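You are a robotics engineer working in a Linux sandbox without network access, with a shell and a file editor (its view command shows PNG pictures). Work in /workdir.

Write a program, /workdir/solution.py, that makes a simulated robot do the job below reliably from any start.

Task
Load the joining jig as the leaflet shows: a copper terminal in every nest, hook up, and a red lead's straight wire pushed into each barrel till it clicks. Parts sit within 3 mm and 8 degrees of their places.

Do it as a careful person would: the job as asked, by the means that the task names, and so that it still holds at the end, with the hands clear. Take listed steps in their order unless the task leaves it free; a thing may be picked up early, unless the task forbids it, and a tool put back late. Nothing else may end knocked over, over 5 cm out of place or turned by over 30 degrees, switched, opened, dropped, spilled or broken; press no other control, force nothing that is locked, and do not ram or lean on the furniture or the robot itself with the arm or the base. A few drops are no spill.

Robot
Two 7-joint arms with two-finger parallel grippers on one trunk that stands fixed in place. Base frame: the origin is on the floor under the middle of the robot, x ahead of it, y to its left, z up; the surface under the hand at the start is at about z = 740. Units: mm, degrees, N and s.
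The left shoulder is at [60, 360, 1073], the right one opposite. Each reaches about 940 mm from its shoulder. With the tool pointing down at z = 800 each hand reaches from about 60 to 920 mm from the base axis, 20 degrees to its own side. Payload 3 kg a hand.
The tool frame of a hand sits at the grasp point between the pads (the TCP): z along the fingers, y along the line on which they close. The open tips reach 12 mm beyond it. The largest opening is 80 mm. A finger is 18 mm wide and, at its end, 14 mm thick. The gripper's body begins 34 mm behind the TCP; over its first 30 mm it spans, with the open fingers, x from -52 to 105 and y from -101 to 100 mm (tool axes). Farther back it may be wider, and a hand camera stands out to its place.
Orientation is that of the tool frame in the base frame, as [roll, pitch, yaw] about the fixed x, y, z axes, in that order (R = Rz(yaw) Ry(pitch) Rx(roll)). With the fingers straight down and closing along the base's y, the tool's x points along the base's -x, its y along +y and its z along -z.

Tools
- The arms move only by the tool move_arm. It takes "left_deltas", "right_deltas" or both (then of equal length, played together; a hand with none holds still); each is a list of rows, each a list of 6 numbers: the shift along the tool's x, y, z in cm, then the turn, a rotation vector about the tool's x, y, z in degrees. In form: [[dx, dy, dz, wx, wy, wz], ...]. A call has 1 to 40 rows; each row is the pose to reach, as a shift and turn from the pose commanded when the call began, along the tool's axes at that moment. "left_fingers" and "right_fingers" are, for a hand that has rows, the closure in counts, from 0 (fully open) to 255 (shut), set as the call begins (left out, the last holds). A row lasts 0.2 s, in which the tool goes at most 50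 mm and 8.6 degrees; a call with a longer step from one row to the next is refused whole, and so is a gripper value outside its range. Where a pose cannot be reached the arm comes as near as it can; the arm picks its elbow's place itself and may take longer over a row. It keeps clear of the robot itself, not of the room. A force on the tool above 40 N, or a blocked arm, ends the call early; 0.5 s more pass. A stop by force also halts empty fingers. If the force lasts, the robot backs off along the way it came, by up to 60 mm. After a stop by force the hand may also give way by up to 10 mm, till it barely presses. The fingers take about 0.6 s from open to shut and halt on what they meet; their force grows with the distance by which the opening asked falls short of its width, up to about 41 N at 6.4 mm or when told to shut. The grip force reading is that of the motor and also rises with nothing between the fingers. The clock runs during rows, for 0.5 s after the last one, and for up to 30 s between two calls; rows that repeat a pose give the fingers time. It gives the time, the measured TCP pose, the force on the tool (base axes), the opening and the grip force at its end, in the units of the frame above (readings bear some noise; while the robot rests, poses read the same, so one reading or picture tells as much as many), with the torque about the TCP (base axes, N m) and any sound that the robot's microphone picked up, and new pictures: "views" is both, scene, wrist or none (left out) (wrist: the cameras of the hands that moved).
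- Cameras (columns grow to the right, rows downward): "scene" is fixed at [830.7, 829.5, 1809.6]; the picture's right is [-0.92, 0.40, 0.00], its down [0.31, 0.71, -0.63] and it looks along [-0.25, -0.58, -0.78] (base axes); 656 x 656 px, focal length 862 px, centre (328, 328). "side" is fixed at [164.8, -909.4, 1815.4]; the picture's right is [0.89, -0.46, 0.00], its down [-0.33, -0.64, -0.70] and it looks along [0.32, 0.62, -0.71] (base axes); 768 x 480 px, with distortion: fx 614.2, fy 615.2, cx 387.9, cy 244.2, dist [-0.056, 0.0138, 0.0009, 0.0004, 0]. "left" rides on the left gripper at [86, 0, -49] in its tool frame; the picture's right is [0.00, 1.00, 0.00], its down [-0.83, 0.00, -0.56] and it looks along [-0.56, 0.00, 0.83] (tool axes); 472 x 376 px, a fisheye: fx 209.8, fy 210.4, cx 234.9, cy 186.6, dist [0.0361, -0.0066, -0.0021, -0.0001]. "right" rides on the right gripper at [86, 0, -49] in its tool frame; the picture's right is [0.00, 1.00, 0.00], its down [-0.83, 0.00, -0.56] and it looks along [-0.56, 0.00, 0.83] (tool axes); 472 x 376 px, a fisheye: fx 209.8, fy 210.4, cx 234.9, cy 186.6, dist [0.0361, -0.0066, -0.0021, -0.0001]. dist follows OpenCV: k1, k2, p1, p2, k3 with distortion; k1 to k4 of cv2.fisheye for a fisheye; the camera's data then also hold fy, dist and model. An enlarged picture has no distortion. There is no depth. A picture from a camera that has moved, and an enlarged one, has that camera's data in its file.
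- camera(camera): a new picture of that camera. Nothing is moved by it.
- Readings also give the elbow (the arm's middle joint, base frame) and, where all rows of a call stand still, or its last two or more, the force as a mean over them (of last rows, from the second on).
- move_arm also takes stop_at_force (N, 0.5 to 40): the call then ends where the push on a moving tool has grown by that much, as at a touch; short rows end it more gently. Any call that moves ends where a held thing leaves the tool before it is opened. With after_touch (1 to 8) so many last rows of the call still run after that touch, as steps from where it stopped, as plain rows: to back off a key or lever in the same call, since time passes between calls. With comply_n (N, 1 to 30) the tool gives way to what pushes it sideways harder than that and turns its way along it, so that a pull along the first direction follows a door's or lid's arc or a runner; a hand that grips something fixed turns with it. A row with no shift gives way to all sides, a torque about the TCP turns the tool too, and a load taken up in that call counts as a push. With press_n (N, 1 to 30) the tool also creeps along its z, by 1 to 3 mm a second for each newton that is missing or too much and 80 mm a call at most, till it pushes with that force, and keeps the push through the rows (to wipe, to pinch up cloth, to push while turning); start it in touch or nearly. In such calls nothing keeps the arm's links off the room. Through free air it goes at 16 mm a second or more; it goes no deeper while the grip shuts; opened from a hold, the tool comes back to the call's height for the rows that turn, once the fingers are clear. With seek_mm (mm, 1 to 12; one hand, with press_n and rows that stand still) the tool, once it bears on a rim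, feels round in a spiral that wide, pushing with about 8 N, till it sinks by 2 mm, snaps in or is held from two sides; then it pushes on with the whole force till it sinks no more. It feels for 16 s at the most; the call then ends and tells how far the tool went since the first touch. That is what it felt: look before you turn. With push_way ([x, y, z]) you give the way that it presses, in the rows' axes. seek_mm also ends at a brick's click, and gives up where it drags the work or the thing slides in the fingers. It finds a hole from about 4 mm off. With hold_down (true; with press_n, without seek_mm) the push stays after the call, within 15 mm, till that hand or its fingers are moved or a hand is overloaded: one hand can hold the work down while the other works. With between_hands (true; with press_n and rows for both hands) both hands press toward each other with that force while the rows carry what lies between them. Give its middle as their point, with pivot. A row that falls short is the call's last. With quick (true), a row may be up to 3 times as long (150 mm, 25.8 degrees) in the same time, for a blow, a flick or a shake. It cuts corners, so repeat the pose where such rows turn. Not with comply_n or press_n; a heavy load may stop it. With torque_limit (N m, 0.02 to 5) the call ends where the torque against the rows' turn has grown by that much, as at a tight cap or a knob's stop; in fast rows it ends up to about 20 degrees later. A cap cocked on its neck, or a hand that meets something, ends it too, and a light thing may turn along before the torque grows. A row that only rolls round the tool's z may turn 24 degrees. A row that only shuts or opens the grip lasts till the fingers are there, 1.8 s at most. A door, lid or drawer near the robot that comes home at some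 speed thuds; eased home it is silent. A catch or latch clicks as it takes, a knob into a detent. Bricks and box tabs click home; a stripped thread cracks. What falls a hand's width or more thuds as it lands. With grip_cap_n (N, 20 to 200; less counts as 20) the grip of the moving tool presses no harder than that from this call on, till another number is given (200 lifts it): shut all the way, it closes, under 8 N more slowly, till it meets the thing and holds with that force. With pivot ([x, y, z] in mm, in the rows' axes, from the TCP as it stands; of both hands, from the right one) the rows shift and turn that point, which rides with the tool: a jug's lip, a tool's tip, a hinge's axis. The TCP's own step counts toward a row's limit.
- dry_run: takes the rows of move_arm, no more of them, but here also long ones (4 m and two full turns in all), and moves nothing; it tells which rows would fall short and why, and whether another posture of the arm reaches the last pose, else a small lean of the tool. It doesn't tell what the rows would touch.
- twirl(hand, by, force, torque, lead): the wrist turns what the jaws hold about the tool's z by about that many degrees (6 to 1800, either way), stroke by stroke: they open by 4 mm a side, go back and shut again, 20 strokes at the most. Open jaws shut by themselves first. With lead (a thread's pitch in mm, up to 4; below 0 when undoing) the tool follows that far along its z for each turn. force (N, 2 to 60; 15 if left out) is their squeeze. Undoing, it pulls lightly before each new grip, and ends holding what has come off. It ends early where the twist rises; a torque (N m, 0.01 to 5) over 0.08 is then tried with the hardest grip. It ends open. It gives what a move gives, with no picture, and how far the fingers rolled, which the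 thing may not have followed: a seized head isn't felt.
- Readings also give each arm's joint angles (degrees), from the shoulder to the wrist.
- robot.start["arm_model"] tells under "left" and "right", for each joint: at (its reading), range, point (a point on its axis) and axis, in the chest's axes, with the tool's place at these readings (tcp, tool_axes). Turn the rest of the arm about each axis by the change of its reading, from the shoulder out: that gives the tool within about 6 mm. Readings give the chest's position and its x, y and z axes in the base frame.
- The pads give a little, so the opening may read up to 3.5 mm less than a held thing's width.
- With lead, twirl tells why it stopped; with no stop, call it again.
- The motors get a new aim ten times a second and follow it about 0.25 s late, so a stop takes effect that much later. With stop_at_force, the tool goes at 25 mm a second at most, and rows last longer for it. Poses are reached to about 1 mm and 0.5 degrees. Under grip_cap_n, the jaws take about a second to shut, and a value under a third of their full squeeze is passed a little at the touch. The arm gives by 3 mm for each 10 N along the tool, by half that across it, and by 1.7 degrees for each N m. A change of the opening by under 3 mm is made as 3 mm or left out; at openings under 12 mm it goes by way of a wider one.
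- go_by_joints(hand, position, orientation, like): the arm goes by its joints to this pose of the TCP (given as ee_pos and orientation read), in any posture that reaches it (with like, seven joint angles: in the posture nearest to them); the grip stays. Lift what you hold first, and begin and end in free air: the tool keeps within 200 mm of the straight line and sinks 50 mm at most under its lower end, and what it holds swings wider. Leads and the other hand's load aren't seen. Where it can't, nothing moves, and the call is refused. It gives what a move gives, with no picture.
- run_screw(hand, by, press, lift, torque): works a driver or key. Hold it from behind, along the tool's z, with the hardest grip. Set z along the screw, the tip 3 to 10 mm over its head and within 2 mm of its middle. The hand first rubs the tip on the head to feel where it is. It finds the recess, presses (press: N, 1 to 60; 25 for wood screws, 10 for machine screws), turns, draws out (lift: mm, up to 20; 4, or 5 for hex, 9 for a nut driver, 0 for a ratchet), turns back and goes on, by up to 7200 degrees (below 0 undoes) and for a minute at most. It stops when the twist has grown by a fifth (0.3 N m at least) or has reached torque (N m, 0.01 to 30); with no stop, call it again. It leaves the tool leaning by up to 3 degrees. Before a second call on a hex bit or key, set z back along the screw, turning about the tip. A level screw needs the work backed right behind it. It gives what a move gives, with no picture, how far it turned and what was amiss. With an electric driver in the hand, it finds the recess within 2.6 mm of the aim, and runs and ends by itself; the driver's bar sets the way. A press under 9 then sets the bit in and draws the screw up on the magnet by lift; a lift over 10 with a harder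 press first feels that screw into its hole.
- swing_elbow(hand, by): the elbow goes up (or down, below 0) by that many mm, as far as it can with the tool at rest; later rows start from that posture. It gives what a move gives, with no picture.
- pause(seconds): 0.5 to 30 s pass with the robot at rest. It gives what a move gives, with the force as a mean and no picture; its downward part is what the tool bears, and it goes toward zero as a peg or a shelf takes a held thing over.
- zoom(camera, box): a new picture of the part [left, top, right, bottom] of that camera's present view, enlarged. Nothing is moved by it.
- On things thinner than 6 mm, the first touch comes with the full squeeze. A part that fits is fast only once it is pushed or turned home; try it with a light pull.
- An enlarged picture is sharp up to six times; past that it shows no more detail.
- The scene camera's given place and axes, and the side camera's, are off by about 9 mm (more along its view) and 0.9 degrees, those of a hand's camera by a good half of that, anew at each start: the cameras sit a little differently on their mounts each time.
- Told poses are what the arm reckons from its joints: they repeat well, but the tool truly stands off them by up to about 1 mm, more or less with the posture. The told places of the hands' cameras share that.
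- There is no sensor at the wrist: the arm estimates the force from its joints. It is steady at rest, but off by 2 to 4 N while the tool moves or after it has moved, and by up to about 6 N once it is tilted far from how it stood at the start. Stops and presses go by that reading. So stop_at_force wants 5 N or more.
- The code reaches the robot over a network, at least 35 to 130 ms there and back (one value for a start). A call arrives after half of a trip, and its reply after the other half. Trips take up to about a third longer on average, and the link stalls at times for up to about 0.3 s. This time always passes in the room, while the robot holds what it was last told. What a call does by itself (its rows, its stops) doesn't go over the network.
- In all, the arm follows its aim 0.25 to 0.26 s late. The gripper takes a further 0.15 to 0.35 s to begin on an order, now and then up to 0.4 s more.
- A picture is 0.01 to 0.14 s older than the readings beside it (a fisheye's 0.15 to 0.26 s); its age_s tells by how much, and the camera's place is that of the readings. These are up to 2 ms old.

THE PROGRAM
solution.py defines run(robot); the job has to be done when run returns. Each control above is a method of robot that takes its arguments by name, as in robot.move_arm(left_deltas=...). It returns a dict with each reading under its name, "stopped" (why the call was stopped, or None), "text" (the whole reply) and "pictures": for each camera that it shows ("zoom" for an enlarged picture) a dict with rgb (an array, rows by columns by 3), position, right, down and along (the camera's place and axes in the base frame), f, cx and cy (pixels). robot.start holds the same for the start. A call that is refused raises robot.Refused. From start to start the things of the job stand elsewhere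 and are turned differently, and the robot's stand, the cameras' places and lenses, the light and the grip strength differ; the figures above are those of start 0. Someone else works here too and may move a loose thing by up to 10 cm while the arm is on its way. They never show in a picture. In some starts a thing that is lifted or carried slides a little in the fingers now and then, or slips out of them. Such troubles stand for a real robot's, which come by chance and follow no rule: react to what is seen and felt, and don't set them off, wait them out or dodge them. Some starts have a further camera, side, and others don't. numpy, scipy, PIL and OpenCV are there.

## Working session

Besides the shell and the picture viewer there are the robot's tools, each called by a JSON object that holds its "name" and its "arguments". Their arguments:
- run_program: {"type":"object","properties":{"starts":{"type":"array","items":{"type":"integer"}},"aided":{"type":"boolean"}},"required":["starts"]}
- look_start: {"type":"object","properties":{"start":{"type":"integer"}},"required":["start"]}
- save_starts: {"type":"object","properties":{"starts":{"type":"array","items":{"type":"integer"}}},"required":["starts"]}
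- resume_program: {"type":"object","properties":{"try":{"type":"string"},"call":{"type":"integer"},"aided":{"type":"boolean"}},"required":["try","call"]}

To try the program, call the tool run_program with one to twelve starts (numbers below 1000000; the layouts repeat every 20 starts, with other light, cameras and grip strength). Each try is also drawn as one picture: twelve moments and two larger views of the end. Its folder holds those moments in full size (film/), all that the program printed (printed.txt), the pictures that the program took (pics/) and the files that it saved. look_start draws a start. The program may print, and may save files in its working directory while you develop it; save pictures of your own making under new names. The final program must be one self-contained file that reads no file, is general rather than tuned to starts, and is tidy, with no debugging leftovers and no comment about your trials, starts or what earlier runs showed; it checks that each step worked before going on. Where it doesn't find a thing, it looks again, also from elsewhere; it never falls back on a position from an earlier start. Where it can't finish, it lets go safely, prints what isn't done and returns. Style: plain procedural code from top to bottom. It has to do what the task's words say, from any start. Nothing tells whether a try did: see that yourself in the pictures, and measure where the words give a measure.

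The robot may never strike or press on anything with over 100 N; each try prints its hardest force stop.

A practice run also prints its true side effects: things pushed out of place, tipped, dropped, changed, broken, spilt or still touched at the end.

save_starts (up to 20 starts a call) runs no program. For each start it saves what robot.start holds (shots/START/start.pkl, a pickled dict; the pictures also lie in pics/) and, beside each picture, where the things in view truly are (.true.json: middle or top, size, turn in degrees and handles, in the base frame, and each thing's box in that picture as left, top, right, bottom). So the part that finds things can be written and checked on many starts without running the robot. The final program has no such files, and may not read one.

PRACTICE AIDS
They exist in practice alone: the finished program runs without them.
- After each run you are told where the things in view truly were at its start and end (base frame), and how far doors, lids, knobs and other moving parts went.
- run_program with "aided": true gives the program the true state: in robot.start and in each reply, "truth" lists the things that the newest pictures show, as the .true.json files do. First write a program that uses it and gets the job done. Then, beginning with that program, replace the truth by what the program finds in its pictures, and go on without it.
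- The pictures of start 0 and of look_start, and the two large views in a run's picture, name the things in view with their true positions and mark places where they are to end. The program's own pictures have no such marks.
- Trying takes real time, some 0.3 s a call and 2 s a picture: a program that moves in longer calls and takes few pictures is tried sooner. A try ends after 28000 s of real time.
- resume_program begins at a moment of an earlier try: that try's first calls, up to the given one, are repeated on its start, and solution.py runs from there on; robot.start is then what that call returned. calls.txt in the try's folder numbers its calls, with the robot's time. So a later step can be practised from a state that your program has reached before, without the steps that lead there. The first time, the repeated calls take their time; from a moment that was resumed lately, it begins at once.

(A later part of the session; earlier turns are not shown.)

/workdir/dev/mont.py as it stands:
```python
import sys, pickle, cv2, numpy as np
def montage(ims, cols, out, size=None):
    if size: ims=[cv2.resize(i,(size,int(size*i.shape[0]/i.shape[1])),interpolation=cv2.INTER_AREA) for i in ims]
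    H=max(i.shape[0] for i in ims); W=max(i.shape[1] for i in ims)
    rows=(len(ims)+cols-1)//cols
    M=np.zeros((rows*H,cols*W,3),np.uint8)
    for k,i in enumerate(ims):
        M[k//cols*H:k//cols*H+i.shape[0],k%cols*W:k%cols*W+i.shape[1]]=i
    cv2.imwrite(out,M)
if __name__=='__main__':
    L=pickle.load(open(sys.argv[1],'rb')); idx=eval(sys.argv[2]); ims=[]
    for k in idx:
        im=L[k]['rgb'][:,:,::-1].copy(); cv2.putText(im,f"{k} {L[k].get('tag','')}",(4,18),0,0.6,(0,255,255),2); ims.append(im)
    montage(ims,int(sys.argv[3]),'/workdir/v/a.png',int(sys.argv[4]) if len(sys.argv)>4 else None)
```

View /workdir/start0/pics/000_scene.png

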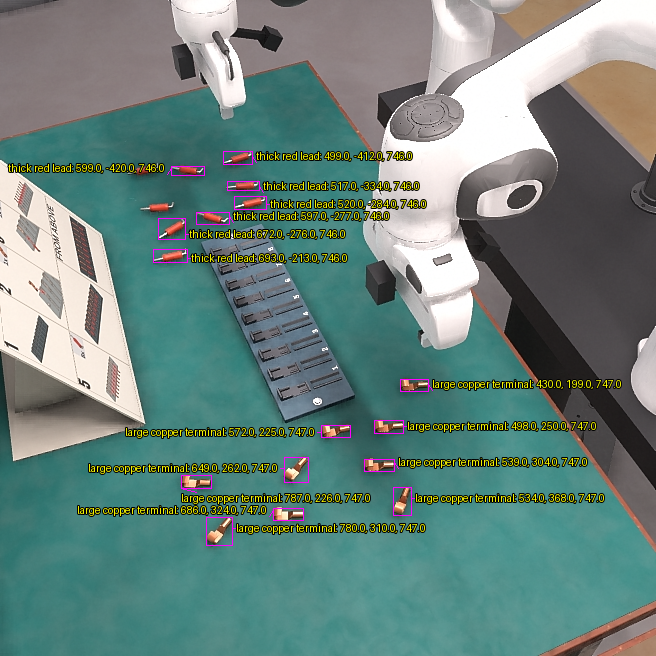

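```bash
cd /workdir && python3 dev/mont.py runs/007_start0/log.pkl "range(0,12)" 4 400; cat dev/lay.py; ls shots/0 shots/0/pics; cat shots/0/pics/000_scene.true.json | head -c 1500; python3 -c "
import pickle
s=pickle.load(open('shots/0/start.pkl','rb'))
print(s.keys())
for k,p in s['pictures'].items(): print(k,{a:(b if a!='rgb' else b.shape) for a,b in p.items()})
print(s['arm_model'])
"
```

```text
import json,pickle,glob,numpy as np,cv2,sys
sys.path.insert(0,'dev')
from mont import montage
def project(p,X):
    Y=(X-p['position'])@np.array([p['right'],p['down'],p['along']]).T
    if p.get('model')=='fisheye':
        r=np.hypot(Y[...,0],Y[...,1]); t=np.arctan2(r,Y[...,2]); k=p['dist']; d=t*(1+k[0]*t**2+k[1]*t**4+k[2]*t**6+k[3]*t**8)/np.maximum(r,1e-9); d[t>1.1]=1e3
    else: d=1/Y[...,2]
    return (p['cx']+p['f']*Y[...,0]*d-.5).astype('f4'),(p['cy']+p.get('fy',p['f'])*Y[...,1]*d-.5).astype('f4')
ims=[]
for i in range(20):
    s=pickle.load(open(f'shots/{i}/start.pkl','rb'))
    X,Y=np.meshgrid(np.arange(1200,300,-3.),np.arange(600,-600,-3.),indexing='ij'); G=np.stack([X,Y,X*0+745],-1)
    T={}
    for c in ('left','right','scene'):
        p=s['pictures'][c]; T[c]=cv2.remap(p['rgb'][:,:,::-1],*project(p,G),cv2.INTER_LINEAR)
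    im=T['scene'].copy()
    th={}
    for f in glob.glob(f'shots/{i}/pics/*.true.json'):
        for t in json.load(open(f))['things']: th[(t['name'],tuple(t['centre']))]=t
    out=[]
    for t in th.values():
        c=np.array(t['centre']); sh=np.array([60,360 if 'term' in t['name'] else -360]); a=np.radians(t['yaw']+90)
        g=c[:2]+(13 if 'term' in t['name'] else 0)*np.array([np.cos(a),np.sin(a)]); d=g-sh
        if np.linalg.norm(d)>775: out.append((t['name'][:5],t['centre'][:2],int(np.linalg.norm(d)),int(t['yaw']+90-np.degrees(np.arctan2(d[1],d[0])))))
    print(i,out)
    for sy in (360,-360): cv2.circle(im,(int((600-sy)/3),int((1200-60)/3)),int(785/3),(0,255,255),1)
    cv2.putText(im,str(i),(4,18),0,0.6,(0,255,255),2); ims.append(im)
montage(ims,5,'v/a.png')
shots/0:
pics
start.pkl

shots/0/pics:
000_left.json
000_left.png
000_left.true.json
000_right.json
000_right.png
000_right.true.json
000_scene.json
000_scene.png
000_scene.true.json
000_side.json
000_side.png
000_side.true.json
{"time_s": 0.0, "things": [{"name": "large copper terminal", "centre": [430.0, 199.0, 747.0], "size": [12.0, 14.0, 41.0], "yaw": -109.0, "tilt": 90, "foot_top_z": [740.0, 754.0], "box": [400, 379, 428, 391]}, {"name": "large copper terminal", "centre": [498.0, 250.0, 747.0], "size": [12.0, 14.0, 41.0], "yaw": -108.0, "tilt": 90, "foot_top_z": [740.0, 754.0], "box": [374, 420, 403, 433]}, {"name": "large copper terminal", "centre": [534.0, 368.0, 747.0], "size": [12.0, 14.0, 41.0], "yaw": -46.0, "tilt": 90, "foot_top_z": [740.0, 754.0], "box": [393, 487, 411, 515]}, {"name": "large copper terminal", "centre": [572.0, 225.0, 747.0], "size": [12.0, 14.0, 41.0], "yaw": -101.0, "tilt": 90, "foot_top_z": [740.0, 754.0], "box": [321, 425, 350, 437]}, {"name": "large copper terminal", "centre":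 [539.0, 304.0, 747.0], "size": [12.0, 14.0, 41.0], "yaw": -111.0, "tilt": 90, "foot_top_z": [740.0, 754.0], "box": [364, 459, 394, 471]}, {"name": "large copper terminal", "centre": [649.0, 262.0, 747.0], "size": [12.0, 14.0, 41.0], "yaw": -61.0, "tilt": 90, "foot_top_z": [740.0, 754.0], "box": [284, 457, 308, 482]}, {"name": "large copper terminal", "centre": [787.0, 226.0, 747.0], "size": [12.0, 14.0, 41.0], "yaw": -117.0, "tilt": 90, "foot_top_z": [740.0, 754.0], "box": [181, 475, 211, 488]}, {"name": "large copper terminal", "centre": [780.0, 310.0, 747.0], "size": [12.0, 14.0, 41.0], "yaw": -59.0, "tilt": 90, "foot_top_z": [740.0, 754.0], "box": [206, 517, 232, 545]}, {"name": "large coppdict_keys(['stopped', 'text', 'clock', 'left_ee_pos', 'left_orientation', 'left_ft_force', 'left_moment', 'left_width', 'left_grip_force', 'left_joint angles', 'left_elbow', 'right_ee_pos', 'right_orientation', 'right_ft_force', 'right_moment', 'right_width', 'right_grip_force', 'right_joint angles', 'right_elbow', 'chest position', 'chest axes', 'pictures', 'arm_model'])
scene {'position': array([ 830.7,  829.5, 1809.6]), 'right': array([-0.9158,  0.4015,  0.    ]), 'down': array([ 0.3113,  0.7101, -0.6315]), 'along': array([-0.2536, -0.5783, -0.7754]), 'f': 862.4, 'cx': 328.0, 'cy': 328.0, 'age_s': 0.099, 'rgb': (656, 656, 3)}
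right {'position': array([ 485.8, -226.4, 1089.3]), 'right': array([-2.e-04,  1.e+00,  3.e-04]), 'down': array([8.268e-01, 1.000e-04, 5.626e-01]), 'along': array([ 5.626e-01,  4.000e-04, -8.268e-01]), 'f': 209.8, 'cx': 234.9, 'cy': 186.6, 'fy': 210.4, 'dist': array([ 0.0361, -0.0066, -0.0021, -0.0001]), 'model': 'fisheye', 'age_s': 0.224, 'rgb': (376, 472, 3)}
left {'position': array([ 405.9,  266.4, 1078. ]), 'right': array([-3.e-04,  1.e+00,  1.e-04]), 'down': array([8.266e-01, 2.000e-04, 5.628e-01]), 'along': array([ 5.628e-01,  4.000e-04, -8.266e-01]), 'f': 209.8, 'cx': 234.9, 'cy': 186.6, 'fy': 210.4, 'dist': array([ 0.0361, -0.0066, -0.0021, -0.0001]), 'model': 'fisheye', 'age_s': 0.228, 'rgb': (376, 472, 3)}
side {'position': array([ 164.8, -909.4, 1815.4]), 'right': array([ 0.8903, -0.4554,  0.    ]), 'down': array([-0.3256, -0.6365, -0.6992]), 'along': array([ 0.3184,  0.6225, -0.7149]), 'f': 614.2, 'cx': 387.9, 'cy': 244.2, 'fy': 615.2, 'dist': array([-0.056 ,  0.0138,  0.0009,  0.0004,  0.    ]), 'model': 'radial', 'age_s': 0.083, 'rgb': (480, 768, 3)}
{'left': {'at': [5.77, -15.35, 6.33, 141.88, 2.08, 53.41, 10.63], 'range': [[-164.0, 164.0], [-99.0, 99.0], [-164.0, 164.0], [6.0, 174.0], [-164.0, 164.0], [-33.0, 179.0], [-209.0, 119.0]], 'point': [[60.0, 360.0, 0.0], [60.0, 360.0, 0.0], [-23.2, 368.4, 304.7], [54.5, 351.4, 326.4], [405.3, 282.5, 163.7], [405.3, 282.5, 163.7], [491.8, 266.3, 56.7]], 'axis': [[0.0, 0.0, -1.0], [0.1005, 0.9949, 0.0], [0.2634, -0.0266, -0.9643], [0.2056, 0.9782, 0.0292], [-0.7891, 0.1481, 0.5962], [0.1845, 0.9828, 0.0], [0.0, 0.0, 1.0]], 'slides': [False, False, False, False, False, False, False], 'tcp': [491.8, 266.3, -43.3], 'tool_axes': [[-1.0, 0.0, 0.0], [0.0, 1.0, 0.0], [0.0, 0.0, -1.0]]}, 'right': {'at': [8.26, -1.35, 6.31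, 124.84, 0.19, 56.51, 14.49], 'range': [[-164.0, 164.0], [-99.0, 99.0], [-164.0, 164.0], [6.0, 174.0], [-164.0, 164.0], [-33.0, 179.0], [-209.0, 119.0]], 'point': [[60.0, -360.0, 0.0], [60.0, -360.0, 0.0], [52.7, -361.1, 315.9], [132.5, -340.3, 317.8], [486.6, -248.6, 174.7], [486.6, -248.6, 174.7], [571.7, -226.6, 67.7]], 'axis': [[0.0, 0.0, 1.0], [-0.1437, 0.9896, 0.0], [-0.0232, -0.0034, 0.9997], [-0.2517, 0.9678, -0.0026], [0.8074, 0.2085, -0.5519], [-0.2499, 0.9683, 0.0002], [-0.0002, 0.0001, -1.0]], 'slides': [False, False, False, False, False, False, False], 'tcp': [571.7, -226.6, -32.3], 'tool_axes': [[-1.0, 0.0004, 0.0002], [0.0004, 1.0, 0.0001], [-0.0002, 0.0001, -1.0]]}}
```

View /workdir/v/a.png

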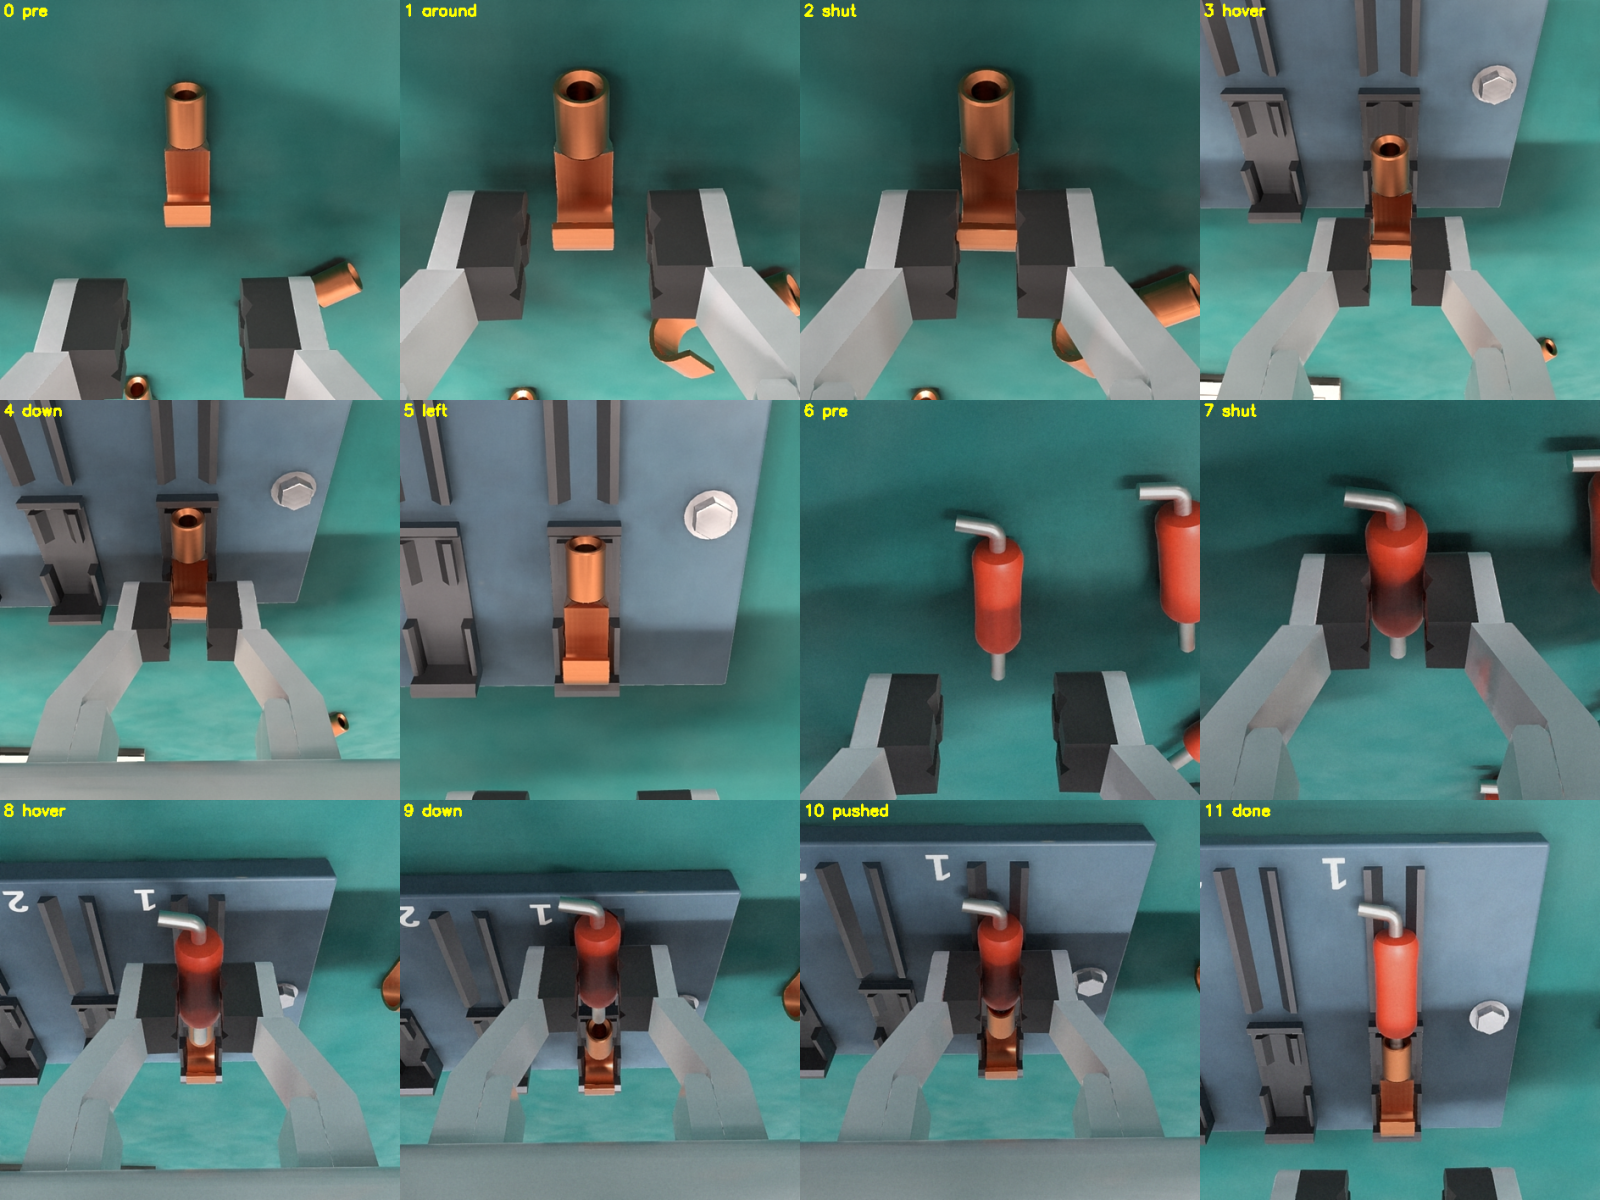

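```bash
cd /workdir && python3 dev/lay.py
```

```text
0 []
1 [('large', [831.0, 207.0], 798, 6), ('large', [902.0, 169.0], 869, 64), ('thick', [841.0, -180.0], 801, -22)]
2 []
3 [('thick', [830.0, -161.0], 795, -30), ('thick', [830.0, -236.0], 779, -3)]
4 [('large', [733.0, -5.0], 778, -8)]
5 []
6 [('thick', [814.0, -176.0], 776, -29), ('thick', [857.0, -230.0], 807, 6)]
7 [('large', [829.0, 312.0], 782, -20)]
8 []
9 []
10 [('large', [781.0, 70.0], 789, 13), ('large', [817.0, 130.0], 803, -15), ('large', [898.0, 188.0], 865, 41), ('large', [854.0, 280.0], 806, -46)]
11 [('large', [892.0, 295.0], 847, 0), ('large', [904.0, 352.0], 851, -54)]
12 [('large', [820.0, 238.0], 782, -8)]
13 []
14 []
15 []
16 [('large', [824.0, 146.0], 805, 15), ('large', [823.0, 286.0], 775, 47)]
17 []
18 [('large', [797.0, 92.0], 795, 27), ('large', [857.0, 194.0], 825, 27), ('large', [877.0, 117.0], 864, 26)]
19 [('large', [820.0, 246.0], 780, 22), ('large', [822.0, 295.0], 777, -15), ('thick', [866.0, -314.0], 807, 22)]
```

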